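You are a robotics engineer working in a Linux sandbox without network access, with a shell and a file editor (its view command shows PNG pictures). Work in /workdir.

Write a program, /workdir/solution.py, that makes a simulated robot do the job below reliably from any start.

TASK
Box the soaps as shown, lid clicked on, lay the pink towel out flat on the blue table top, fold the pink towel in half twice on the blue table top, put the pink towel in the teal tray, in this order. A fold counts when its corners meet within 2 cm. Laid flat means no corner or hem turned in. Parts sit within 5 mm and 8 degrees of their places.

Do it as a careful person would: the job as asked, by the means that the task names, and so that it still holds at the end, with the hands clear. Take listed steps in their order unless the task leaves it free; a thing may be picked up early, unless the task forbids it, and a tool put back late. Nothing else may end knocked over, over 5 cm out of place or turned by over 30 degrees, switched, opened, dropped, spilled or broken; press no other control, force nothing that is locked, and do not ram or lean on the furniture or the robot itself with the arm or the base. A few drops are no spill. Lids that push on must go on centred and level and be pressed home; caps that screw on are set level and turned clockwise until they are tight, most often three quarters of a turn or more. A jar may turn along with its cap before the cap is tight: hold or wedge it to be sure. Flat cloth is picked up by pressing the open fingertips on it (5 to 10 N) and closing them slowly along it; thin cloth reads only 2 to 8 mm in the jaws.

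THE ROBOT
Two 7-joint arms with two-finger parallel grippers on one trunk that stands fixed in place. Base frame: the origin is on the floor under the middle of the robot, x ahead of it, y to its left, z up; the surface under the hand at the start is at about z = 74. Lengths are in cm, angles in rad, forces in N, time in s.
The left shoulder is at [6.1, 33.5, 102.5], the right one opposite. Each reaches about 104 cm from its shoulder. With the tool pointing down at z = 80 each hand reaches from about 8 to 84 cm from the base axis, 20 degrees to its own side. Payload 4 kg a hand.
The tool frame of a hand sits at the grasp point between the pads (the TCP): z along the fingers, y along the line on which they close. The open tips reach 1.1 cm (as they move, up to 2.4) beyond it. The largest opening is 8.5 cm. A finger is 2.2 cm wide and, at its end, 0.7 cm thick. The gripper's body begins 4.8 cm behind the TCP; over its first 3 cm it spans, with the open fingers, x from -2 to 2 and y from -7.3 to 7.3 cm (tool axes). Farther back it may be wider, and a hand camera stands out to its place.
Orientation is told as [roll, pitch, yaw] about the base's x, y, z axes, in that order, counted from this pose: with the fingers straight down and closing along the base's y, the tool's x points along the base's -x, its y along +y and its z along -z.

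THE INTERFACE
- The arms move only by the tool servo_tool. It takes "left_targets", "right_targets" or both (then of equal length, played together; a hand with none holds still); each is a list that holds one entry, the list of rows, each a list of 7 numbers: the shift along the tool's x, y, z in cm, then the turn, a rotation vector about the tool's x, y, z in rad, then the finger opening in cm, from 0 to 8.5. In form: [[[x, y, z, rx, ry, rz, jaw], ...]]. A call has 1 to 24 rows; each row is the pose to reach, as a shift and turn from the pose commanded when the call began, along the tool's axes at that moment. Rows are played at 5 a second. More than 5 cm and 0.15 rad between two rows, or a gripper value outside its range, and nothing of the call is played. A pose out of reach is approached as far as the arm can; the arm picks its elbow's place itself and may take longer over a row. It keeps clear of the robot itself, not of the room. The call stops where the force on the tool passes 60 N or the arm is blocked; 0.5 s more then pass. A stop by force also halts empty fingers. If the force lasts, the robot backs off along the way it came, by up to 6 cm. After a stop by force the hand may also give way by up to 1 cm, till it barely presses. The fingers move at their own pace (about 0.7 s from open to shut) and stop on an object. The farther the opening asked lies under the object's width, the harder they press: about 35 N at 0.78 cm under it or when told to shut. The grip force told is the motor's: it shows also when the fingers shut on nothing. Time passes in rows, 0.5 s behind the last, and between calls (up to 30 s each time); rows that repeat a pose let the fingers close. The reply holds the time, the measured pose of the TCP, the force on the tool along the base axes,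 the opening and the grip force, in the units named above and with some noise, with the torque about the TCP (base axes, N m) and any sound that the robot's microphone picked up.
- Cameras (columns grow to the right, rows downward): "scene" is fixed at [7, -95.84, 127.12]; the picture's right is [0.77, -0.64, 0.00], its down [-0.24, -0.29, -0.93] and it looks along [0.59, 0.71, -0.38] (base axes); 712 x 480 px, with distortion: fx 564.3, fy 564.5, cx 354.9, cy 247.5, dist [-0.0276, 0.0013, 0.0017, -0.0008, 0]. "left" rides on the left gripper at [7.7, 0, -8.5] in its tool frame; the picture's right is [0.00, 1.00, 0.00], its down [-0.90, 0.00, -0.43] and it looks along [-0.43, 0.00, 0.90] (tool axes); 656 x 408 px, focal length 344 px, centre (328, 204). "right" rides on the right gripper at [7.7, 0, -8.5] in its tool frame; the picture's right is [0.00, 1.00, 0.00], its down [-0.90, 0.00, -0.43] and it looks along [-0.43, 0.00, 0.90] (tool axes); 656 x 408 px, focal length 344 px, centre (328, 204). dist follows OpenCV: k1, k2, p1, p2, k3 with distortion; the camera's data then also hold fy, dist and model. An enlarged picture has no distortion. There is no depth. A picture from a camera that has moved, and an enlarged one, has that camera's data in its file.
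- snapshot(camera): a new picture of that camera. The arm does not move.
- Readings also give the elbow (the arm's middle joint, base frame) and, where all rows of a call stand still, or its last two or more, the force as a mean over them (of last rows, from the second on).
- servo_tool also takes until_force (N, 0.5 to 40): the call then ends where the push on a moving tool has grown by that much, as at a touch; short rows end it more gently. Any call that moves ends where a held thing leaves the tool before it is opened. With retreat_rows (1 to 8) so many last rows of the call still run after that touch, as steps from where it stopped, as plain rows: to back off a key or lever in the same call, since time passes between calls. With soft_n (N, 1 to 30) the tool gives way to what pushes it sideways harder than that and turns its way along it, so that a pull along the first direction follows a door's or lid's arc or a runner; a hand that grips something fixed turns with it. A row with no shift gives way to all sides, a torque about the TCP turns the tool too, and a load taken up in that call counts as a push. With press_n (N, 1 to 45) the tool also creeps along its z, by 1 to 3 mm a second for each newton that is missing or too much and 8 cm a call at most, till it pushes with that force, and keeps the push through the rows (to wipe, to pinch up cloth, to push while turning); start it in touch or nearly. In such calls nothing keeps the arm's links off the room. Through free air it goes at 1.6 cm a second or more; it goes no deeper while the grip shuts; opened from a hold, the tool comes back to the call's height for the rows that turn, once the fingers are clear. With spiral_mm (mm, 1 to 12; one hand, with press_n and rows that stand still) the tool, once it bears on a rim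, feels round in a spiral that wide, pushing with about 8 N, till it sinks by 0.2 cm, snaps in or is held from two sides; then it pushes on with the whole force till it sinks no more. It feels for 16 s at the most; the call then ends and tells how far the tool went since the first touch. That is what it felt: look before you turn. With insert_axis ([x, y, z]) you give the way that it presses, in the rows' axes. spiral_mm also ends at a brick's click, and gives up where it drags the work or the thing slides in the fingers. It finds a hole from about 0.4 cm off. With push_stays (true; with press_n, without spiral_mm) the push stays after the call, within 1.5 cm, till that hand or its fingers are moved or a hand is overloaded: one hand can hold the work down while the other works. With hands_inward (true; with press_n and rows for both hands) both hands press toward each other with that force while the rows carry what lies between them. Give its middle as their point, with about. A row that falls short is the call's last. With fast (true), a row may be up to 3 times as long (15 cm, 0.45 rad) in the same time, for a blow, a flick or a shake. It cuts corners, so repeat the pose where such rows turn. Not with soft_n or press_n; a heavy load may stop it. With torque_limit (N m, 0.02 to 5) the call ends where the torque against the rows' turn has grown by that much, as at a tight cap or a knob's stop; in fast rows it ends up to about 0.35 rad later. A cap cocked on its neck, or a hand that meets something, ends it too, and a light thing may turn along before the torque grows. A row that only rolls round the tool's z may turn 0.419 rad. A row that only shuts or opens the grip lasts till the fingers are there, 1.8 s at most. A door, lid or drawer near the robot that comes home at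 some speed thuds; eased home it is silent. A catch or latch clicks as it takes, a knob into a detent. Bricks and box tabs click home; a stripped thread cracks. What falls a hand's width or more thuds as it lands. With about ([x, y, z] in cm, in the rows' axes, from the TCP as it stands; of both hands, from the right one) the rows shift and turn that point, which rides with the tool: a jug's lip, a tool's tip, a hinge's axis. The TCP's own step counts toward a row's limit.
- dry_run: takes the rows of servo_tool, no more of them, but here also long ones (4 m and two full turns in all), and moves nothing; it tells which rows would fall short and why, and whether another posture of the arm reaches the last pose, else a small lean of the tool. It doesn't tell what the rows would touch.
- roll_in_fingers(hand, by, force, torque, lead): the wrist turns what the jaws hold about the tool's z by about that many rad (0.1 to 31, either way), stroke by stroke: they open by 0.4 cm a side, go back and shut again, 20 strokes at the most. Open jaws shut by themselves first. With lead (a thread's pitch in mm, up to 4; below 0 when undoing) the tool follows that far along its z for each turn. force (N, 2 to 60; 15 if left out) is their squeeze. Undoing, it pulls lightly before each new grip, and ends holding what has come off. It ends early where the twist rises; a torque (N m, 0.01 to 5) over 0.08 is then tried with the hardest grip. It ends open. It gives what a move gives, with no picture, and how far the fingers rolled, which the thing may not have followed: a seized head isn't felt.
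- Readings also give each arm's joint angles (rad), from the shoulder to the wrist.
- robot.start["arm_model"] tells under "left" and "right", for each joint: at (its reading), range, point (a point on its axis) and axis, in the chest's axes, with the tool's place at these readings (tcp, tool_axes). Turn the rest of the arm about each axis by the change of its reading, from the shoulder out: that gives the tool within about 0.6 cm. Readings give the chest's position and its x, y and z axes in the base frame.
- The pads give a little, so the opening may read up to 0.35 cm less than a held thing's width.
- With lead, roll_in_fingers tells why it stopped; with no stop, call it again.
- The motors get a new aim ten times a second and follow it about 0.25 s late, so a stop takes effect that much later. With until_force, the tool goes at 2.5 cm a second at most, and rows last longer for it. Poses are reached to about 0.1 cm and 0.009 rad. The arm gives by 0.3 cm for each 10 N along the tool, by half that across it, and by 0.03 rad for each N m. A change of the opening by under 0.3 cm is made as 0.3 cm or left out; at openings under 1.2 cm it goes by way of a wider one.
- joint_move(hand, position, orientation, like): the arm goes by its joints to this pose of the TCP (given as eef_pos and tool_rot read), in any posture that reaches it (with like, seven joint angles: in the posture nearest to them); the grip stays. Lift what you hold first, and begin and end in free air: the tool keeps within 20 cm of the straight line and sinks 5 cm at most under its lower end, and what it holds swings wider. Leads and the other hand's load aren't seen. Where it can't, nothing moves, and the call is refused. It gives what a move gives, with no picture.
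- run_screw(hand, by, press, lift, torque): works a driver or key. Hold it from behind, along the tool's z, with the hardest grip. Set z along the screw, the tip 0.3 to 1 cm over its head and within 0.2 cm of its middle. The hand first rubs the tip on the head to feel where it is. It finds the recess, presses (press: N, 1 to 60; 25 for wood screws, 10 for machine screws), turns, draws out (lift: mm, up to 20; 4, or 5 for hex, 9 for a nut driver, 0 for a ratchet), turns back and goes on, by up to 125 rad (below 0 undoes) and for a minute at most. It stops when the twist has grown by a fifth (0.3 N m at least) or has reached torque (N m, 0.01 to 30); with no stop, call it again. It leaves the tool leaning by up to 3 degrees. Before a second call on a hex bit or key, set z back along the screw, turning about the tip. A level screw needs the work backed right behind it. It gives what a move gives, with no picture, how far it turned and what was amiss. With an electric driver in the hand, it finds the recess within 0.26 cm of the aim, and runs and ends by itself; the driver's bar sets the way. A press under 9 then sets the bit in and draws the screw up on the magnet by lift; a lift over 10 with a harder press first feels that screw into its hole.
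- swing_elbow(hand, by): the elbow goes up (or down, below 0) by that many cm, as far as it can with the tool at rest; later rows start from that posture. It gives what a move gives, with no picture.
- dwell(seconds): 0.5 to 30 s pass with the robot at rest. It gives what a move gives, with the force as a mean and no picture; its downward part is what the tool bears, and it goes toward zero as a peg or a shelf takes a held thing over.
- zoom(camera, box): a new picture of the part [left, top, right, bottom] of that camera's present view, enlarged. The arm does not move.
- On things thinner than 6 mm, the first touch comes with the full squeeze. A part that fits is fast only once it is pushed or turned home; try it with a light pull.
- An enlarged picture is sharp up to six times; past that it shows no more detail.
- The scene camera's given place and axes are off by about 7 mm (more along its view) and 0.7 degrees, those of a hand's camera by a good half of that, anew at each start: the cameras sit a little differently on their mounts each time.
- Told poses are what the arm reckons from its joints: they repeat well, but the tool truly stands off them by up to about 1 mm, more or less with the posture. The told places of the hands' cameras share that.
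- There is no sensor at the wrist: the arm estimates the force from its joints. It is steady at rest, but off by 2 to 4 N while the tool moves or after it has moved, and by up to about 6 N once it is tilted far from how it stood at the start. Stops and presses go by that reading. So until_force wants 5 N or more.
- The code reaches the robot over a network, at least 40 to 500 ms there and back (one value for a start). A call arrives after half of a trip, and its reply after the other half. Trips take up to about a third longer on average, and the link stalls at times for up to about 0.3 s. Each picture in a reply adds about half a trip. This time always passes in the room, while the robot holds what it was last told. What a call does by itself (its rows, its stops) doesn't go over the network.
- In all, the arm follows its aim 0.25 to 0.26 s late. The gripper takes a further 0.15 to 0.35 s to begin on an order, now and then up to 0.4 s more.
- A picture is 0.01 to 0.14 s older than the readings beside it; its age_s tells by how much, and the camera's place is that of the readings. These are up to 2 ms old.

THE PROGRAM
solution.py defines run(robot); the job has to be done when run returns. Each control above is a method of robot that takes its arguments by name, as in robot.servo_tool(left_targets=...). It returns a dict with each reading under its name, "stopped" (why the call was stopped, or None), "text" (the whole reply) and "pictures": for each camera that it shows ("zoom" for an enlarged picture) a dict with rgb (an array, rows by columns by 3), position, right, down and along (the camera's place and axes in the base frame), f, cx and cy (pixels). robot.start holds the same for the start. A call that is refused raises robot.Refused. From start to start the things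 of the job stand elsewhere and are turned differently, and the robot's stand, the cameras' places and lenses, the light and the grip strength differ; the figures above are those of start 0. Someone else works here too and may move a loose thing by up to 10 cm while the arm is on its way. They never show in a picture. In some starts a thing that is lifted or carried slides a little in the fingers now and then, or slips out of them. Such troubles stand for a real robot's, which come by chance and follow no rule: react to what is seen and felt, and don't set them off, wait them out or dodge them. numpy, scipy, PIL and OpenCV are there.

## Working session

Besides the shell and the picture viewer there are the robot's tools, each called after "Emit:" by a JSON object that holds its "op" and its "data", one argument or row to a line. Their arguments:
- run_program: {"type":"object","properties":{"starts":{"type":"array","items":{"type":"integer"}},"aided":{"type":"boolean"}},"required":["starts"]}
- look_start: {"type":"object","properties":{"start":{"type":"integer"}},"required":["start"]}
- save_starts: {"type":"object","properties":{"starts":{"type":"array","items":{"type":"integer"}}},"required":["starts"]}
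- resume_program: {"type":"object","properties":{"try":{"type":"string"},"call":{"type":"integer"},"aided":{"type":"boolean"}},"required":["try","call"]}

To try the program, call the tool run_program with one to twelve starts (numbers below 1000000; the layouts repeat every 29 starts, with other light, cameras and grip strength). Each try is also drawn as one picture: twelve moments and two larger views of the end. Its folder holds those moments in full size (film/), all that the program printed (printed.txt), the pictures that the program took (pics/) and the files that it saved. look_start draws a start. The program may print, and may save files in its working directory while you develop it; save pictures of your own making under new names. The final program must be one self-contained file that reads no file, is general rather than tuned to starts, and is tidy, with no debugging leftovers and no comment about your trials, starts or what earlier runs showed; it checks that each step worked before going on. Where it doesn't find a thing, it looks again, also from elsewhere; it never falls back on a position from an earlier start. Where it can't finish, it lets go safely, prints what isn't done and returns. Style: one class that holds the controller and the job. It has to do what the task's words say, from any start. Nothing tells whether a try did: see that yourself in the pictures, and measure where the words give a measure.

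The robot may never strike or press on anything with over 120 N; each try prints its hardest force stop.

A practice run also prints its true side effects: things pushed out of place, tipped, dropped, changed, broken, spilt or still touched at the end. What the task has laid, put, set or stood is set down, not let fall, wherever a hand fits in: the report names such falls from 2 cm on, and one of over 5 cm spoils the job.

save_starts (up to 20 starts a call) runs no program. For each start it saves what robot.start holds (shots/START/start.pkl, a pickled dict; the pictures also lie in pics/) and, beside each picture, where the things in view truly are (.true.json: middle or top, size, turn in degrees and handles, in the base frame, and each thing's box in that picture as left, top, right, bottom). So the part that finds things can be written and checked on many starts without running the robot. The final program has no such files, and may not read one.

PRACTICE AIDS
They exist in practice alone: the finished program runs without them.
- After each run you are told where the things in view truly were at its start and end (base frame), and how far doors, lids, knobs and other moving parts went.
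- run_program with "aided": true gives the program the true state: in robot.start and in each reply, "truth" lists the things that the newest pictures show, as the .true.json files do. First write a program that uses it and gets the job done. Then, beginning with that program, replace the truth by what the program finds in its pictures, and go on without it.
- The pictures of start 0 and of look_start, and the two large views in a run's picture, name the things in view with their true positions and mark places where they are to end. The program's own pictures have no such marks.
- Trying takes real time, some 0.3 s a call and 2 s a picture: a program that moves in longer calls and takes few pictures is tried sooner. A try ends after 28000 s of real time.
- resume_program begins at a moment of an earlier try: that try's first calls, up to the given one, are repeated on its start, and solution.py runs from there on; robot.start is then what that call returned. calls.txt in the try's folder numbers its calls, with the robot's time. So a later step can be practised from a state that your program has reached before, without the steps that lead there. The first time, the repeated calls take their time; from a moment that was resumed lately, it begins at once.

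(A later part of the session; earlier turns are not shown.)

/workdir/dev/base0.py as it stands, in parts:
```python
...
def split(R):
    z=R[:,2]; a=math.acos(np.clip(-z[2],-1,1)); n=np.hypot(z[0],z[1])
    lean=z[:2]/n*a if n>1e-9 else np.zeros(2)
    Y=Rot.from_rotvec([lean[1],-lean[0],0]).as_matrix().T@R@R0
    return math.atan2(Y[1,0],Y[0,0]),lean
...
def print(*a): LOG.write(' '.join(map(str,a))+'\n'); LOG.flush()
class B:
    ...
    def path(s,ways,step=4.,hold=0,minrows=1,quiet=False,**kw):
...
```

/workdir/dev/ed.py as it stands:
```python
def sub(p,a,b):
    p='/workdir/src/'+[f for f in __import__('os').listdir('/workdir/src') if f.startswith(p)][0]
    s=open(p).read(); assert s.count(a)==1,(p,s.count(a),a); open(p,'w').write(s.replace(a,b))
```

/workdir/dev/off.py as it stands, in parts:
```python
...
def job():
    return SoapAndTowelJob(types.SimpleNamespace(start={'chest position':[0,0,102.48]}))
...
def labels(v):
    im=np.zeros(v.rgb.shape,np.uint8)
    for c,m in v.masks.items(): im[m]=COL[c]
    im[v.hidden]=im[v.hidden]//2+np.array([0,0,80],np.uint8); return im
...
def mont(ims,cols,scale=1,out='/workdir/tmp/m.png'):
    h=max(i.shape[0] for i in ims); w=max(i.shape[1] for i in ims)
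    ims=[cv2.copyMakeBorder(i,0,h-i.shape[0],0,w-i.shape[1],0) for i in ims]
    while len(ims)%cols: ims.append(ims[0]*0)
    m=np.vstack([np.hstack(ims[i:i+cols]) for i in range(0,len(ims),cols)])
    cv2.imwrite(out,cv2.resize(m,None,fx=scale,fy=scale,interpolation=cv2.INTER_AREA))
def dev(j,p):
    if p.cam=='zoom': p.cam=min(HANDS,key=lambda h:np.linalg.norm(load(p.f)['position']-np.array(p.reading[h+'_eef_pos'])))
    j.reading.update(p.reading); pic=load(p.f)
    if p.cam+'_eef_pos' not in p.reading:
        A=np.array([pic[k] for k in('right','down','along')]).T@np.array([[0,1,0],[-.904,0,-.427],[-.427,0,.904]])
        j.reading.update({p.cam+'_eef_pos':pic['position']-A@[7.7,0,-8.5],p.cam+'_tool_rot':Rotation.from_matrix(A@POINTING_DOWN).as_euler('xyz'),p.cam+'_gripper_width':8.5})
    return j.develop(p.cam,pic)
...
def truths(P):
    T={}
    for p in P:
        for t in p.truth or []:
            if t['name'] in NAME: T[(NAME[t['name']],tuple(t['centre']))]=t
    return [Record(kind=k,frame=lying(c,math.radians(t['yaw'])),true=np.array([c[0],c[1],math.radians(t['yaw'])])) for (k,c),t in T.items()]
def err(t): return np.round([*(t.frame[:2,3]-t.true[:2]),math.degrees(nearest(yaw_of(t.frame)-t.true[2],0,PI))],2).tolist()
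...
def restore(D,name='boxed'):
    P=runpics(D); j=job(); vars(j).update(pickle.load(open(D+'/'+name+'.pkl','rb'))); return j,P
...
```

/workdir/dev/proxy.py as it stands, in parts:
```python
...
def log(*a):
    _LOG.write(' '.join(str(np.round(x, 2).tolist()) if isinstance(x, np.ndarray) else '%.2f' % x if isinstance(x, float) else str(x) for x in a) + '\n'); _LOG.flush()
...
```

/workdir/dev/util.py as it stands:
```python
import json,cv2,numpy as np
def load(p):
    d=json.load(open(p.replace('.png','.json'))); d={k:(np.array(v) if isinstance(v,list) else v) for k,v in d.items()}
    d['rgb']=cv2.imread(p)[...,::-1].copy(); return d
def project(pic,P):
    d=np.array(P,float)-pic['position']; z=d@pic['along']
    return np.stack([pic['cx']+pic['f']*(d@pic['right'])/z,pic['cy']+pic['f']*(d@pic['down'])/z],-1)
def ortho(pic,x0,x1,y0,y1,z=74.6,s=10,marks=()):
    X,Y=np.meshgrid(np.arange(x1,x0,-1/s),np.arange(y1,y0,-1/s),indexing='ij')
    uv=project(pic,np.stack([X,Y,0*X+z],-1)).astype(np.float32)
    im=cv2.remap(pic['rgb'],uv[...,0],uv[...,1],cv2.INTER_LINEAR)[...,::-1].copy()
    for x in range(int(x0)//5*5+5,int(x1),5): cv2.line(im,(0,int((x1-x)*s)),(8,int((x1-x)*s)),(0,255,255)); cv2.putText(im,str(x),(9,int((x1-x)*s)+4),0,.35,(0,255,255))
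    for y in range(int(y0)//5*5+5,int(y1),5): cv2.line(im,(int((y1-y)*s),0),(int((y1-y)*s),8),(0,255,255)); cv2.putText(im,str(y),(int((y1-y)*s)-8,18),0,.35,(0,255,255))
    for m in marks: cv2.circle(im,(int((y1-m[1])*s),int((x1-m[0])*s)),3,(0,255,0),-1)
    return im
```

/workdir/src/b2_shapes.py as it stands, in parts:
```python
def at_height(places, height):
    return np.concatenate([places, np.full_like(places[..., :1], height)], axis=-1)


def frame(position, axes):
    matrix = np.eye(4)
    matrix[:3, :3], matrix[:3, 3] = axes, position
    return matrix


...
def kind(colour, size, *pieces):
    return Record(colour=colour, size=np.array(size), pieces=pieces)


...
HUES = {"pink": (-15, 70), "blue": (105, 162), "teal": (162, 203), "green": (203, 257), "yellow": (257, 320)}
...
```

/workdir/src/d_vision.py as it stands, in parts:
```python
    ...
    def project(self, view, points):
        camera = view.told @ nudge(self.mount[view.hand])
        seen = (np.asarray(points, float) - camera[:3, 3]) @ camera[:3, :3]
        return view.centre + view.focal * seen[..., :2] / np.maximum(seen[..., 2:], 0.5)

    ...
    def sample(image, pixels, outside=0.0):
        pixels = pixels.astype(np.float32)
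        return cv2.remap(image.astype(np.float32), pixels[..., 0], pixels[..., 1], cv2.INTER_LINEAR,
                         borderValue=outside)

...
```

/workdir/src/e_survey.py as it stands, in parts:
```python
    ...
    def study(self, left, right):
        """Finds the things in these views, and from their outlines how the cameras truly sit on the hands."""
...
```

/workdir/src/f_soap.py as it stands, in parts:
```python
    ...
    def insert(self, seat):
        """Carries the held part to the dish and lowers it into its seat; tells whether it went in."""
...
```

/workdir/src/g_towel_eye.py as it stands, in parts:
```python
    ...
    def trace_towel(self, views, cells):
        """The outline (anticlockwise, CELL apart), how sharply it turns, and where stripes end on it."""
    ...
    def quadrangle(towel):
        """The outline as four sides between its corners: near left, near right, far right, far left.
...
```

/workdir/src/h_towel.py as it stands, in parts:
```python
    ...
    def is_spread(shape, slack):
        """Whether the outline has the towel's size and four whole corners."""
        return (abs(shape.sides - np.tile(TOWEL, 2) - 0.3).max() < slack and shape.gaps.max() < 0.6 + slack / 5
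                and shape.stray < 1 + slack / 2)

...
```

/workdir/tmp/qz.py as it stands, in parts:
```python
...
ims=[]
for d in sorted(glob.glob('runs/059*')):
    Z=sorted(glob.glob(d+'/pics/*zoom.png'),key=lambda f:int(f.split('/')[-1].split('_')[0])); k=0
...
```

```bash
cd /workdir && grep -h "QNUDGED\|^QUARTER" runs/039*/log.txt runs/04[0-6]*/log.txt | cut -c1-170 | head -50; grep -rn -A14 "def shift_top" bak/*/ dev | head -30 | cut -c1-200
```

```text
QUARTER gap 5.94 outer [0.8, 4.9] low-in [0.0, -0.2] up-in [0.1, -1.0] at [32.9, -12.8]
QNUDGED [-0.8, -5.3] gap 3.45 outer [-0.5, 2.3] low-in [0.0, -0.1] up-in [0.5, -1.0] at [34.3, -17.0]
QNUDGED [0.7, -2.7] gap 1.03 outer [0.5, -0.9] low-in [-0.2, -0.3] up-in [0.3, -0.8] at [34.2, -17.3]
QUARTER gap 1.36 outer [-0.1, 0.5] low-in [-0.4, -0.6] up-in [-0.5, -0.8] at [36.2, -13.8]
QNUDGED [-0.2, -1.0] gap 1.33 outer [-0.7, 0.5] low-in [-0.4, -0.5] up-in [-0.4, -0.8] at [36.1, -14.4]
QNUDGED [0.4, -0.9] gap 1.02 outer [-0.1, 0.3] low-in [-0.4, -0.6] up-in [-0.3, -0.7] at [36.2, -15.1]
QUARTER gap 5.32 outer [0.8, 4.3] low-in [-0.6, 0.6] up-in [-0.3, -0.9] at [42.2, -12.4]
QNUDGED [-1.1, -4.4] gap 2.86 outer [1.3, 1.2] low-in [-0.9, 0.5] up-in [-0.4, -1.1] at [42.1, -16.1]
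QNUDGED [-1.7, -1.4] gap 2.00 outer [0.1, 0.1] low-in [-1.0, 0.4] up-in [-1.1, -1.5] at [41.3, -16.8]
QUARTER gap 2.09 outer [-1.3, 1.0] low-in [-2.0, -0.6] up-in [-1.6, -0.9] at [35.8, -13.6]
QNUDGED [0.1, -1.5] gap 2.62 outer [-1.8, 0.2] low-in [-2.5, -0.8] up-in [-1.9, -1.0] at [36.2, -13.8]
QNUDGED [0.3, -0.8] gap 2.60 outer [-2.0, 0.3] low-in [-2.4, -1.0] up-in [-2.0, -1.1] at [37.0, -14.6]
QUARTER gap 4.37 outer [-1.0, 3.0] low-in [-0.3, 0.3] up-in [0.2, -1.2] at [32.6, -11.2]
QNUDGED [1.0, -3.3] gap 3.55 outer [-1.8, 1.8] low-in [-0.6, 0.4] up-in [0.5, -0.9] at [34.0, -13.3]
QNUDGED [1.8, -2.0] gap 3.61 outer [-2.8, 1.5] low-in [-0.4, 0.2] up-in [-0.1, -0.9] at [36.7, -15.4]
QUARTER pin gap 4.41 outer [3.3, -0.3] up-in [4.3, -1.1] low-in [1.2, -0.2] z [2.1, 0.3, 0.7]
QUARTER sweep gap 2.40 outer [0.6, -0.3] up-in [2.3, -0.5] low-in [1.0, -0.1] z [2.5, 1.2, 0.7]
QUARTER pin gap 2.75 outer [2.0, -0.3] up-in [2.5, -1.1] low-in [0.8, -0.2] z [2.5, 1.1, 0.8]
QUARTER pin gap 4.74 outer [3.6, -0.6] up-in [4.7, -0.5] low-in [1.4, 0.0] z [1.5, 0.3, 0.7]
QUARTER gap 1.73 outer [-0.2, -0.4] up-in [1.0, -0.7] low-in [1.5, -0.0] z [2.7, 1.4, 0.8, 0.3]
QUARTER gap 2.08 outer [-0.3, -1.2] up-in [1.0, -0.7] low-in [1.4, 0.0] z [2.5, 1.4, 0.8, 0.3]
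QUARTER gap 1.00 outer [-0.6, 0.7] up-in [0.3, 0.4] low-in [0.4, 0.6] z [2.2, 1.5, 0.9, 0.3]
QUARTER gap 1.24 outer [-0.7, 0.6] up-in [-0.2, -0.3] low-in [0.5, 0.3] z [2.2, 1.6, 1.2, 0.3]
QUARTER gap 2.50 outer [-2.0, -0.7] up-in [-1.4, -0.7] low-in [0.4, -0.0] z [2.5, 1.7, 1.4, 0.5]
QUARTER gap 1.80 outer [-1.0, 0.2] up-in [0.1, 0.5] low-in [0.8, 0.1] z [2.0, 1.6, 1.3, 0.3]
QUARTER gap 1.96 outer [-0.4, 1.3] up-in [1.2, 1.1] low-in [0.3, 1.9] z [2.2, 1.1, 0.3, 0.3]
QUARTER gap 1.17 outer [0.3, -0.9] up-in [1.1, -0.3] low-in [0.8, -0.0] z [3.2, 1.3, 0.8, 0.3]
QUARTER gap 3.50 outer [-1.6, 1.1] up-in [0.4, 2.1] low-in [-0.1, 3.5] z [2.3, 0.6, 0.3, 0.3]
QUARTER gap 1.53 outer [-0.8, -0.0] up-in [0.5, -0.8] low-in [-0.4, 0.4] z [2.1, 1.4, 1.0, 0.3]
bak/src_0100/i_fold.py:54:    def shift_top(self, hand, point, line, shift, top):
bak/src_0100/i_fold.py-55-        """Picks the top layer up at this point and sets it down that much further on."""
bak/src_0100/i_fold.py-56-        if not self.pinch({hand: self.top_bite(hand, point, line)}, 6, top + 3.2):
bak/src_0100/i_fold.py-57-            self.lead({hand: [dict(by=[*shift, 0]), dict(by=[0, 0, -1.0])]}, pace=0.5, rest=1)
bak/src_0100/i_fold.py-58-            self.go(hand, dict(jaw=4.0), rows=8)
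bak/src_0100/i_fold.py-59-            self.release([hand])
bak/src_0100/i_fold.py-60-
bak/src_0100/i_fold.py-61-    def unfold(self):
bak/src_0100/i_fold.py-62-        """Turns the top layers back, so that the towel can be laid out anew."""
bak/src_0100/i_fold.py-63-        shape = self.quadrangle(self.see_towel(TABLE + 1.2))
bak/src_0100/i_fold.py-64-        if shape.sides.max() < 0.8 * TOWEL[0]:
bak/src_0100/i_fold.py-65-            start, end = np.array([0.3, 0.7]) @ shape.corners[[[1, 2], [0, 3]]]
bak/src_0100/i_fold.py-66-            self.turn_back({"left": (start, unit(end - start))}, TOWEL[0], TABLE + 2.4)
bak/src_0100/i_fold.py-67-            shape = self.quadrangle(self.see_towel(TABLE + 1.2))
bak/src_0100/i_fold.py-68-        if shape.sides.min() < 0.8 * TOWEL[1]:
```

```bash
cd /workdir && cat > tmp/sp.py <<'E'
import glob,re,sys
for d in sorted(glob.glob('runs/%s*'%sys.argv[1])):
    L=[l.rstrip() for l in open(d+'/log.txt') if not l.startswith('   !')]
    for i,l in enumerate(L):
        if ' smooth_out ' in l:
            t=[x for x in L[i+1:i+6] if 'TRUE' in x][0]; q=[x for x in L[i+1:i+8] if 'quadrangle' in x][0]
            nxt=[x for x in L[i+1:i+12] if re.search('^FLAT| pinch | smooth_out |draw_clear',x)][0]
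            if not nxt.startswith('FLAT'):
                print(d[-3:],l.split()[0],t[t.index('top'):],re.sub(r'bends=\[.*?\] ','',q[q.index('gaps'):]).replace(', ',','),'minx',min(eval(re.search(r'corners=(\[\[.*?\]\])',q)[1]))[0],nxt.split()[2])
E
python3 tmp/sp.py 059; grep -m1 -h "near" runs/059_start122/log.txt
```

```text
122 #149 top 74.8 open 1.0 gaps=[0.3,0.4,0.2,0.4] stray=17.71 sides=[37.5,8.6,41.9,29.6]} minx 38.4 pinch
122 #338 top 75.2 open 1.0 gaps=[0.4,0.3,0.8,0.3] stray=23.57 sides=[37.9,28.0,35.2,28.9]} minx 38.1 pinch
122 #405 top 75.0 open 1.0 gaps=[0.6,0.2,0.4,0.4] stray=22.87 sides=[37.5,28.0,37.1,29.7]} minx 38.3 pinch
122 #563 top 75.2 open 1.0 gaps=[0.3,0.3,0.3,0.2] stray=1.39 sides=[37.6,28.1,36.5,28.9]} minx 37.9 smooth_out
122 #737 top 75.1 open 1.0 gaps=[0.4,0.3,0.6,0.6] stray=1.05 sides=[37.5,28.1,37.2,29.7]} minx 38.0 smooth_out
122 #1442 top 75.4 open 1.0 gaps=[0.3,0.3,0.8,0.4] stray=0.93 sides=[36.9,29.5,38.0,29.2]} minx 38.1 smooth_out
122 #1454 top 75.3 open 1.0 gaps=[0.4,0.4,0.2,0.3] stray=1.08 sides=[37.1,28.3,37.5,29.8]} minx 38.2 pinch
#103 212s make_room towel -> False lane 4.0 near 34.2 far 67.8 
```

```bash
cd /workdir && sed -n 60,80p dev/off.py; cat > tmp/v1.py <<'E'
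exec(open('dev/off.py').read())
j,P=restore('runs/059_start122','flat1')
ims=[]
for n in (154,343,410):
    for p in P:
        if n-4<=p.n<=n:
            v=dev(j,p); print(p.n,p.f); ims+=[cv2.imread(p.f),labels(v)]
mont(ims[:12],4,.6)
E
python3 tmp/v1.py
```

```text
    im,px=topview(j,v,tw.area.mean(0),z,R,s)
    for q in tw.outline[::3]: cv2.circle(im,px(q),1,(255,255,0),-1)
    for k in tw.stripes: cv2.circle(im,px(tw.outline[k]),5,(255,0,0),2)
    for k in j.likeliest_hem(tw,[]): cv2.arrowedLine(im,px(tw.outline[k]),px(tw.outline[k]+3*tw.inward[k]),(0,0,255),2); cv2.putText(im,'%.1f'%tw.bend[k],px(tw.outline[k]+5*tw.inward[k]),0,0.4,(0,0,0))
    for i,q in enumerate(C if C is not None else []): cv2.circle(im,px(q),3,(0,255,0),-1); cv2.putText(im,'%d'%i,px(q),0,0.45,(0,255,255))
    return im
154 runs/059_start122/pics/186_left.png
343 runs/059_start122/pics/392_left.png
410 runs/059_start122/pics/462_left.png
```

View /workdir/tmp/m.png

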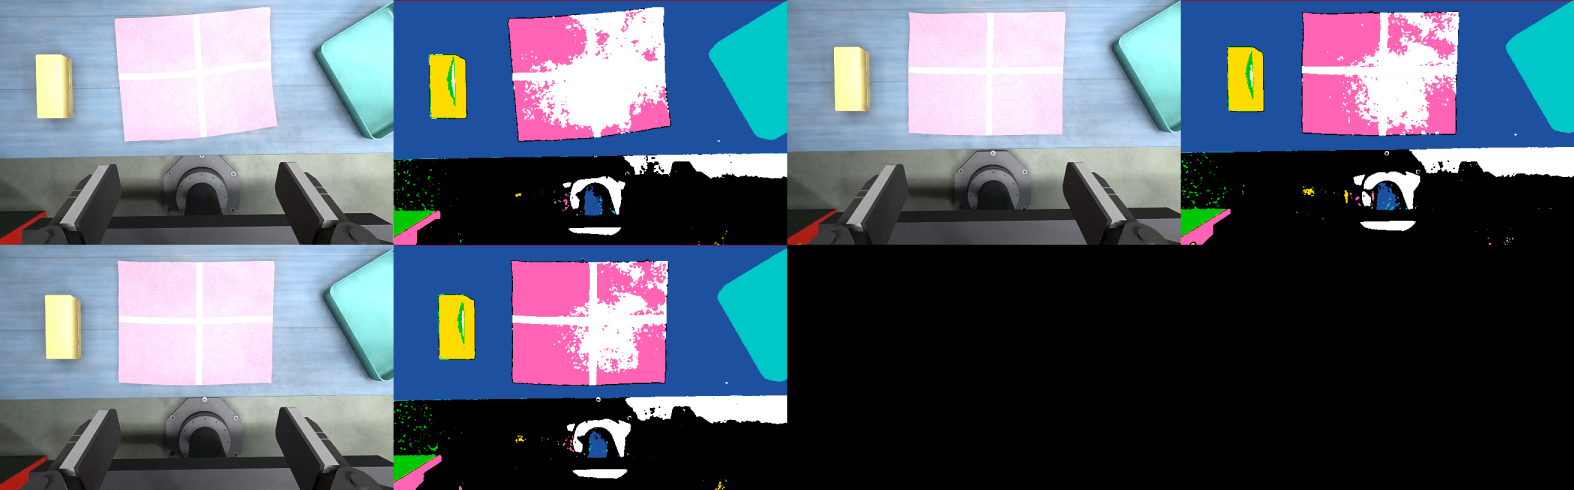

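```bash
cd /workdir && cat > tmp/ex.py <<'E'
exec(open('dev/off.py').read())
import re
out=[]
for D in sorted(glob.glob('runs/05[3-9]*')):
    try: L=open(D+'/log.txt').read(); n=int(re.search(r'DUMP flat1 call (\d+)',L)[1]); j,P=restore(D,'flat1')
    except Exception as e: continue
    p=[p for p in P if p.n<=n][-1]; v=dev(j,p); rgb=load(p.f)['rgb']
    c=j.cloth.mean(0); pts=at_height(c+np.mgrid[-12:12.1:.5,-16:16.1:.5].transpose(1,2,0),74.6); px=j.project(v,pts)
    col=j.sample(rgb,px).reshape(-1,3); pk=j.sample(v.masks['pink'],px).mean()
    out.append((np.median(col[:,1]),D[5:],np.median(col,0).round(),np.percentile(col,80,axis=0).round(),round(float(pk),2),np.median(rgb[v.masks['blue']],0),j.cast['left'].round(2)))
for o in sorted(out,key=lambda o:-o[0]): print(*o[1:])
E
python3 tmp/ex.py | head -24;  python3 tmp/ex.py | tail -4
```

```text
059_start122 [254. 213. 242.] [255. 221. 250.] 0.88 [139. 165. 190.] [ 0.04  0.   -0.03]
059_start131 [254. 210. 233.] [255. 219. 241.] 0.9 [123. 154. 172.] [-0.02  0.   -0.06]
055_start30 [253. 185. 199.] [255. 193. 209.] 0.91 [115. 138. 151.] [ 0.01  0.   -0.08]
054_start14 [254. 182. 198.] [255. 189. 205.] 0.92 [124. 143. 156.] [ 0.05  0.   -0.07]
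058_start92 [251. 173. 197.] [254. 181. 205.] 0.92 [111. 132. 152.] [ 0.04  0.   -0.03]
058_start94 [242. 173. 200.] [247. 180. 207.] 0.98 [105. 129. 150.] [-0.01  0.   -0.01]
055_start13 [235. 169. 199.] [240. 175. 206.] 0.96 [106. 130. 154.] [0.   0.   0.01]
053_start0 [245. 169. 196.] [251. 175. 203.] 0.99 [102. 123. 146.] [0.01 0.   0.  ]
059_start121 [248. 168. 193.] [254. 176. 202.] 0.98 [106. 125. 147.] [ 0.03  0.   -0.02]
058_start88 [248. 167. 180.] [253. 173. 187.] 0.99 [103. 121. 133.] [ 0.03  0.   -0.08]
059_start120 [241. 166. 177.] [245. 173. 184.] 0.95 [110. 127. 137.] [ 0.05  0.   -0.09]
053_start4 [243. 165. 181.] [250. 172. 188.] 0.99 [104. 124. 138.] [ 0.03  0.   -0.06]
058_start93 [242. 165. 180.] [247. 172. 187.] 0.97 [110. 128. 142.] [ 0.04  0.   -0.07]
058_start87 [233. 164. 187.] [239. 170. 194.] 0.99 [ 99. 121. 139.] [ 0.    0.   -0.03]
059_start130 [248. 163. 170.] [253. 170. 177.] 0.97 [111. 126. 132.] [ 0.05  0.   -0.11]
055_start70 [235. 161. 185.] [239. 166. 190.] 1.0 [ 97. 118. 138.] [ 0.    0.   -0.01]
058_start98 [229. 161. 187.] [233. 168. 193.] 0.93 [109. 129. 151.] [ 0.03  0.   -0.01]
058_start97 [235. 158. 173.] [242. 165. 180.] 1.0 [104. 122. 135.] [ 0.03  0.   -0.06]
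053_start5 [217. 157. 176.] [223. 163. 183.] 1.0 [ 94. 119. 137.] [-0.04  0.   -0.04]
054_start15 [222. 156. 185.] [228. 163. 191.] 1.0 [ 92. 114. 138.] [-0.02  0.    0.01]
054_start5 [217. 156. 176.] [223. 163. 183.] 1.0 [ 94. 120. 137.] [-0.04  0.   -0.04]
055_start65 [238. 156. 160.] [244. 163. 167.] 1.0 [100. 113. 118.] [ 0.05  0.   -0.12]
055_start68 [221. 155. 174.] [229. 162. 181.] 1.0 [ 96. 118. 134.] [-0.01  0.   -0.05]
055_start61 [227. 155. 172.] [234. 163. 180.] 1.0 [ 99. 118. 132.] [ 0.01  0.   -0.05]
053_start12 [190. 135. 156.] [196. 142. 163.] 1.0 [ 77.  98. 115.] [-0.04  0.   -0.01]
059_start124 [198. 135. 150.] [203. 140. 156.] 1.0 [ 85. 103. 116.] [ 0.01  0.   -0.05]
053_start10 [181. 132. 158.] [186. 137. 164.] 1.0 [ 78. 101. 125.] [-0.06  0.    0.03]
055_start60 [177. 120. 135.] [181. 124. 140.] 1.0 [ 73.  89. 102.] [ 0.    0.   -0.03]
```

```bash
cd /workdir && cat dev/surv.py dev/util.py; cat > tmp/ex2.py <<'E'
exec(open('dev/off.py').read())
import re
for D in sorted(glob.glob('runs/059*')):
    L=open(D+'/log.txt').read(); n=int(re.search(r'DUMP flat1 call (\d+)',L)[1]); j,P=restore(D,'flat1')
    p=[p for p in P if p.n<=n][-1]; v=dev(j,p); rgb=load(p.f)['rgb'].astype(np.float32); rgb=cv2.GaussianBlur(rgb,(0,0),.9)+3
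    c=j.cloth.mean(0); pts=at_height(c+np.mgrid[-12:12.1:.25,-16:16.1:.25].transpose(1,2,0),74.6); col=j.sample(rgb,j.project(v,pts)).reshape(-1,3)
    g=col[:,1]; t=np.log(col/col[:,1:2])-j.cast['left']; a,b=g<np.percentile(g,70),g>np.percentile(g,96)
    lv=[int(np.median(load(q.f)['rgb'][...,1][dev(j,q).masks['blue']])) for q in P[:P.index(p):4] if q.cam=='left']
    print(D[5:],'pink',np.median(col[a],0).round(),np.median(t[a],0).round(2),t[a].std(0).round(3),'stripe',np.median(col[b],0).round(),np.median(t[b],0).round(2),lv)
E
python3 tmp/ex2.py
```

```text
exec(open('/workdir/dev/off.py').read())
from multiprocessing import Pool
cv2.setNumThreads(1)
def one(D):
    try:
        P=[p for p in runpics(D) if p.n>0][:8]
        if len(P)<8 or P[-1].n>20 or [p.cam for p in P]!=['left','right']*4: return None
        j=job(); V=[dev(j,p) for p in P]; t0=time.time()
        j.study(V[::2],V[1::2]); T=truths(P); out=[]; worst=0
        for t in j.loose+[j.dish,j.tray]:
            if t is None: out.append('NONE'); continue
            c=[u for u in T if u.kind==t.kind]
            if not c: out.append(t.kind+'?'); continue
            t.true=min(c,key=lambda u:np.linalg.norm(u.true[:2]-t.frame[:2,3])).true; e=err(t)
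            out.append('%s %.2f m%.2f'%(t.kind[0],np.hypot(*e[:2]),t.match))
        return '%s n=%d %s  %.0fs'%(D.split('/')[-1],len(j.loose),' '.join(out),time.time()-t0)
    except Exception as e: return '%s ERR %r'%(D,e)
if __name__=='__main__':
    Ds=sorted(d for pat in sys.argv[1:] for d in glob.glob('/workdir/runs/'+pat) if os.path.exists(d+'/shots.pkl'))
    with Pool(8) as p:
        for r in p.imap(one,Ds):
            if r: print(r)
import json,cv2,numpy as np
def load(p):
    d=json.load(open(p.replace('.png','.json'))); d={k:(np.array(v) if isinstance(v,list) else v) for k,v in d.items()}
    d['rgb']=cv2.imread(p)[...,::-1].copy(); return d
def project(pic,P):
    d=np.array(P,float)-pic['position']; z=d@pic['along']
    return np.stack([pic['cx']+pic['f']*(d@pic['right'])/z,pic['cy']+pic['f']*(d@pic['down'])/z],-1)
def ortho(pic,x0,x1,y0,y1,z=74.6,s=10,marks=()):
    X,Y=np.meshgrid(np.arange(x1,x0,-1/s),np.arange(y1,y0,-1/s),indexing='ij')
    uv=project(pic,np.stack([X,Y,0*X+z],-1)).astype(np.float32)
    im=cv2.remap(pic['rgb'],uv[...,0],uv[...,1],cv2.INTER_LINEAR)[...,::-1].copy()
    for x in range(int(x0)//5*5+5,int(x1),5): cv2.line(im,(0,int((x1-x)*s)),(8,int((x1-x)*s)),(0,255,255)); cv2.putText(im,str(x),(9,int((x1-x)*s)+4),0,.35,(0,255,255))
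    for y in range(int(y0)//5*5+5,int(y1),5): cv2.line(im,(int((y1-y)*s),0),(int((y1-y)*s),8),(0,255,255)); cv2.putText(im,str(y),(int((y1-y)*s)-8,18),0,.35,(0,255,255))
    for m in marks: cv2.circle(im,(int((y1-m[1])*s),int((x1-m[0])*s)),3,(0,255,0),-1)
    return im
059_start120 pink [243. 167. 178.] [0.33 0.   0.15] [0.012 0.    0.003] stripe [252. 221. 216.] [0.08 0.   0.07] [107, 126, 113, 125, 107, 107, 149]
059_start121 pink [247. 167. 192.] [0.36 0.   0.15] [0.007 0.    0.003] stripe [257. 226. 237.] [0.1  0.   0.06] [106, 102, 106, 131, 105, 107, 111]
059_start122 pink [256. 214. 243.] [0.15 0.   0.16] [0.022 0.    0.004] stripe [258. 258. 258.] [-0.04  0.    0.03] [157, 148, 176, 134, 159, 160, 147, 179, 181]
059_start123 pink [209. 138. 154.] [0.37 0.   0.15] [0.005 0.    0.004] stripe [222. 182. 186.] [0.15 0.   0.06] [95, 96, 108, 94, 96, 94, 93, 76, 110, 97, 110, 101]
059_start124 pink [199. 136. 151.] [0.37 0.   0.15] [0.006 0.    0.004] stripe [212. 182. 184.] [0.14 0.   0.06] [100, 101, 118, 105, 105, 81, 108, 111, 117, 124]
059_start125 pink [210. 144. 163.] [0.37 0.   0.15] [0.005 0.    0.004] stripe [223. 190. 197.] [0.15 0.   0.06] [94, 79, 96, 100, 109, 100, 71, 108, 97]
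059_start126 pink [225. 152. 171.] [0.36 0.   0.15] [0.006 0.    0.003] stripe [240. 204. 210.] [0.12 0.   0.06] [93, 109, 115, 110, 115, 122, 94, 140]
059_start127 pink [240. 149. 156.] [0.39 0.   0.14] [0.006 0.    0.004] stripe [256. 201. 192.] [0.16 0.   0.05] [99, 109, 108, 90, 100, 108, 117, 118, 124]
059_start128 pink [211. 146. 163.] [0.36 0.   0.15] [0.006 0.    0.003] stripe [222. 193. 196.] [0.13 0.   0.06] [93, 97, 90, 94, 86, 80, 109, 97, 107, 103]
059_start129 pink [211. 145. 166.] [0.37 0.   0.15] [0.006 0.    0.003] stripe [228. 195. 204.] [0.15 0.   0.06] [95, 104, 114, 85, 108, 92, 104, 99, 99]
059_start130 pink [248. 164. 170.] [0.36 0.   0.15] [0.006 0.    0.005] stripe [257. 221. 210.] [0.1  0.   0.06] [118, 128, 148, 125, 113, 129, 109, 133, 137, 119, 133, 119]
059_start131 pink [256. 210. 232.] [0.22 0.   0.16] [0.024 0.    0.004] stripe [258. 258. 258.] [0.02 0.   0.06] [128, 129, 129, 138, 133, 171, 120, 150, 135, 159, 135, 164]
```

```bash
cd /workdir && cat > tmp/e.py <<'E'
import sys; sys.path.insert(0,'/workdir/dev')
from ed import sub
sub('d_','''        tint -= self.cast[hand]
        hue = (np.degrees(np.arctan2(tint[..., 2], tint[..., 0])) + 30) % 360 - 30
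        strength = np.hypot(tint[..., 0], tint[..., 2])
        masks = {colour: (hue > low) & (hue <= high) & (strength > 0.12) & (smooth.max(axis=2) > 21)
                 for colour, (low, high) in HUES.items()}
''','''        # Overexposed channels have no cast. The towel's red is the first to clip, and is made good from its blue.
        clipped = smooth > 253
        tint -= self.cast[hand] * ~(clipped & clipped[..., 1:2])
        red, blue = tint[..., 0], tint[..., 2]
        lost = clipped[..., 0] * np.maximum(2.45 * blue - red, 0)
        rgb[..., 0] *= np.exp(lost)
        hue = (np.degrees(np.arctan2(blue, red + lost)) + 30) % 360 - 30
        coloured = (np.hypot(red + lost, blue) > 0.12) & (smooth.max(axis=2) > 21)
        masks = {colour: (hue > low) & (hue <= high) & coloured for colour, (low, high) in HUES.items()}
        if self.steps_done:
            masks["pink"] |= clipped.all(axis=2)
''')
sub('d_','''masks["white"] = (strength <= 0.12)''','''masks["white"] = (np.hypot(red, blue) <= 0.12)''')
E
python3 tmp/e.py; cat > dev/gain.py <<'E'
exec(open('/workdir/dev/off.py').read())
import re
from multiprocessing import Pool
cv2.setNumThreads(1)
_load=load; G=[1]
def load(f):
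    d=_load(f); d['rgb']=np.clip(d['rgb']*G[0],0,255).astype(np.uint8); return d
def one(a):
    D,target=a
    try:
        L=open(D+'/log.txt').read(); n=int(re.search(r'DUMP flat1 call (\d+)',L)[1]); G[0]=1; j,P=restore(D,'flat1')
        p=[p for p in P if p.n<=n][-1]; v=dev(j,p); lv=np.median(_load(p.f)['rgb'][...,1][v.masks['blue']])
        G[0]=target/lv if target else 1
        cells=j.cells((j.table.near-3,-60),(j.table.near+52,j.table.left),74.5)
        s=j.quadrangle(j.trace_towel([dev(j,p)],cells)); T=np.array([t for t in p.truth if t['name']=='pink towel'][0]['own_corners'])[:,:2]
        o=['flat %s err %.2f'%(j.is_spread(s,1),np.linalg.norm(s.corners[:,None]-T,axis=2).min(1).max())]
        k=job(); Q=[p for p in P if p.n>0][:8]; V=[dev(k,p) for p in Q]; k.study(V[::2],V[1::2]); T=truths(Q)
        for t in k.loose+[k.dish,k.tray]:
            if t is None: o.append('NONE'); continue
            c=[u for u in T if u.kind==t.kind]
            if not c: o.append(t.kind+'?'); continue
            t.true=min(c,key=lambda u:np.linalg.norm(u.true[:2]-t.frame[:2,3])).true; o.append('%s%.2f/%.2f'%(t.kind[0],np.hypot(*err(t)[:2]),t.match))
        o.append('cloth %d near %.1f'%(len(k.cloth),k.table.near)); o.append('leaf %s'%np.round(k.leaflet[:2,3],1))
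        return '%s g%.2f n=%d %s'%(D[-3:],G[0],len(k.loose),' '.join(o))
    except Exception as e: return '%s %s ERR %r'%(D,target,e)
if __name__=='__main__':
    A=[(d,t) for d in sorted(glob.glob('/workdir/runs/'+sys.argv[1])) for t in map(int,sys.argv[2:])]
    with Pool(8) as p:
        for r in p.imap(one,A): print(r)
E
nproc; time python3 dev/gain.py '059*' 0 170 195
```

```text
2
120 g1.00 n=4 flat True err 0.45 g0.12/0.99 s0.20/0.99 s0.09/0.99 l0.06/0.94 d0.09/0.97 t0.23/0.94 cloth 348 near 34.5 leaf [ 75.4 -11.5]
120 g1.34 n=3 flat False err 0.39 g0.12/0.99 s48.77/0.29 l0.06/0.95 d0.08/0.98 t0.23/0.92 cloth 337 near 34.2 leaf [ 75.4 -11.4]
120 g1.54 n=2 flat True err 0.33 g0.12/0.99 l0.05/0.94 d0.07/0.95 t0.27/0.91 cloth 290 near 34.5 leaf [ 75.5 -11.5]
121 g1.00 n=4 flat True err 0.62 g0.06/0.98 s0.04/0.96 s0.03/1.00 l0.13/0.94 d0.03/1.00 t0.14/0.94 cloth 339 near 39.2 leaf [ 85.8 -10.2]
121 g1.36 n=4 flat True err 0.37 g0.07/0.98 s0.04/0.96 s0.03/1.00 l0.12/0.94 d0.03/1.00 t0.14/0.94 cloth 336 near 39.2 leaf [ 85.8 -10.2]
121 g1.56 n=3 flat True err 0.37 g0.07/0.98 s0.06/0.96 l0.15/0.88 d0.04/1.00 t0.14/0.94 cloth 320 near 39.2 leaf [ 85.8 -10.2]
122 g1.00 n=4 flat True err 0.29 g0.10/0.97 s0.11/0.99 s0.12/1.00 l0.25/0.92 d0.10/0.95 t0.27/0.96 cloth 329 near 34.2 leaf [76.9 -2. ]
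122 g1.03 n=4 flat True err 0.28 g0.09/0.97 s0.10/0.99 s0.12/1.00 l0.25/0.92 d0.10/0.94 t0.27/0.97 cloth 323 near 34.2 leaf [76.9 -2. ]
122 g1.18 n=3 flat True err 0.37 g0.09/0.97 s0.12/0.99 l0.25/0.73 d0.09/0.77 t0.28/0.97 cloth 309 near 34.2 leaf [76.9 -2. ]
123 g1.00 n=4 flat True err 0.55 g0.06/0.97 s0.05/0.96 s0.01/1.00 l0.08/0.96 d0.05/0.99 t0.12/0.96 cloth 310 near 34.2 leaf [76.4 -3.2]
123 g1.70 n=4 flat True err 0.47 g0.05/0.97 s0.04/0.96 s45.07/0.45 l0.08/0.97 d0.03/0.94 t0.09/0.95 cloth 291 near 34.2 leaf [76.4 -3.1]
123 g1.95 n=4 flat True err 0.51 g0.04/0.97 s26.57/0.44 s26.61/0.58 l0.08/0.98 d0.04/0.89 t0.17/0.91 cloth 193 near 34.2 leaf [76.6 -3.8]
124 g1.00 n=4 flat True err 0.48 g0.08/0.95 s0.09/0.96 s0.05/0.94 l0.07/1.00 d0.03/0.99 t0.18/0.88 cloth 330 near 39.2 leaf [80.1 -8.1]
124 g1.65 n=4 flat True err 0.48 g0.11/0.95 s0.01/0.97 s45.41/0.48 l0.14/0.99 d0.14/0.85 t0.19/0.86 cloth 299 near 39.2 leaf [80.1 -8.1]
124 g1.89 n=4 flat True err 0.34 g0.13/0.93 s0.06/0.98 s32.98/0.29 l0.24/0.79 d0.24/0.75 t0.20/0.84 cloth 210 near 39.2 leaf [80.2 -8.1]
125 g1.00 n=4 flat True err 0.56 g0.15/0.98 s0.09/1.00 s0.02/1.00 l0.02/0.98 d0.12/0.99 t0.19/0.99 cloth 333 near 29.2 leaf [72.6 -5.9]
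125 g1.65 n=4 flat True err 0.56 g0.18/0.99 s0.10/0.99 s39.01/0.48 l0.01/0.96 d0.13/0.98 t0.19/0.99 cloth 326 near 29.2 leaf [72.6 -5.9]
125 g1.89 n=4 flat True err 0.54 g0.21/0.99 s38.99/0.54 s38.58/0.36 l0.01/0.90 d0.15/0.94 t0.20/0.99 cloth 289 near 29.2 leaf [72.6 -5.9]
126 g1.00 n=4 flat True err 0.52 g0.06/0.97 s0.07/1.00 s0.04/1.00 l0.07/1.00 d0.04/0.98 t0.27/0.98 cloth 346 near 29.2 leaf [71.8 -9.4]
126 g1.45 n=4 flat True err 0.52 g0.06/0.97 s0.09/1.00 s41.82/0.37 l0.05/1.00 d0.09/0.85 t0.27/0.98 cloth 344 near 29.2 leaf [71.8 -9.4]
126 g1.67 n=4 flat True err 0.49 g0.07/0.97 s41.90/0.40 s56.67/0.56 l0.09/0.96 d0.13/0.61 t0.27/0.95 cloth 306 near 29.2 leaf [71.8 -9.4]
127 g1.00 n=4 flat True err 0.44 g0.06/0.98 s0.07/0.91 s0.18/0.95 l0.08/1.00 d0.04/0.99 t0.22/0.96 cloth 314 near 34.2 leaf [ 79.6 -10.4]
127 g1.47 n=4 flat True err 0.39 g0.07/0.99 s0.07/0.93 s35.90/0.23 l0.10/1.00 d0.07/0.95 t0.22/0.96 cloth 314 near 34.2 leaf [ 79.8 -10.2]
127 g1.68 n=4 flat True err 0.42 g0.06/0.99 s0.08/0.95 s48.82/0.53 l0.10/0.99 d0.05/0.83 t0.22/0.95 cloth 310 near 34.2 leaf [ 79.8 -10.5]
128 g1.00 n=4 flat True err 0.53 g0.05/0.97 s0.04/1.00 s0.02/1.00 l0.11/0.99 d0.04/0.99 t0.07/0.99 cloth 319 near 39.2 leaf [81.8 10.8]
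128 g1.67 n=4 flat True err 0.51 g0.05/0.96 s0.01/1.00 s20.99/0.62 l0.12/0.99 d0.04/0.99 t0.07/0.99 cloth 304 near 39.2 leaf [81.8 10.8]
128 g1.91 n=4 flat True err 0.42 g0.06/0.97 s20.88/0.58 s15.10/0.64 l0.11/0.92 d0.04/0.96 t0.07/0.99 cloth 255 near 39.2 leaf [82.  10.2]
129 g1.00 n=4 flat True err 0.33 g0.07/0.99 s0.06/0.97 s0.16/0.98 l0.08/0.95 d0.10/1.00 t0.21/0.91 cloth 339 near 39.2 leaf [81.  -8.1]
129 g1.55 n=4 flat True err 0.33 g0.08/0.99 s0.15/0.98 s18.70/0.25 l0.08/0.95 d0.11/0.97 t0.20/0.93 cloth 336 near 39.2 leaf [81.  -8.1]
129 g1.77 n=4 flat True err 0.38 g0.08/0.99 s0.13/0.98 s18.86/0.44 l0.06/0.86 d0.11/0.94 t0.21/0.92 cloth 314 near 39.2 leaf [81.  -8.1]
130 g1.00 n=4 flat True err 0.51 g0.04/1.00 s0.02/1.00 s0.13/1.00 l0.04/0.95 d0.04/1.00 t0.22/0.88 cloth 329 near 39.2 leaf [ 82.1 -25.6]
130 g1.35 n=4 flat True err 0.41 g0.04/1.00 s42.28/0.42 s0.04/0.96 l0.04/0.95 d0.06/0.87 t0.23/0.88 cloth 330 near 39.2 leaf [ 82.1 -25.6]
130 g1.55 n=3 flat True err 0.50 g0.06/1.00 s44.35/0.49 l0.10/0.84 d0.09/0.79 t0.22/0.88 cloth 327 near 39.2 leaf [ 82.1 -25.6]
131 g1.00 n=4 flat True err 0.33 g0.04/0.98 s0.04/1.00 s0.06/1.00 l0.09/0.88 d0.04/0.99 t0.02/0.97 cloth 334 near 29.2 leaf [67.8 -5.4]
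131 g1.10 n=4 flat True err 0.36 g0.05/0.98 s0.06/1.00 s12.63/0.59 l0.08/0.90 d0.04/0.96 t0.02/0.97 cloth 334 near 29.2 leaf [67.8 -5.6]
131 g1.27 n=4 flat True err 0.33 g0.07/0.98 s0.08/1.00 s13.79/0.43 l0.06/0.87 d0.07/0.76 t0.02/0.96 cloth 313 near 29.2 leaf [67.8 -5.4]
real	5m59.853s
user	11m37.616s
sys	0m15.828s
```

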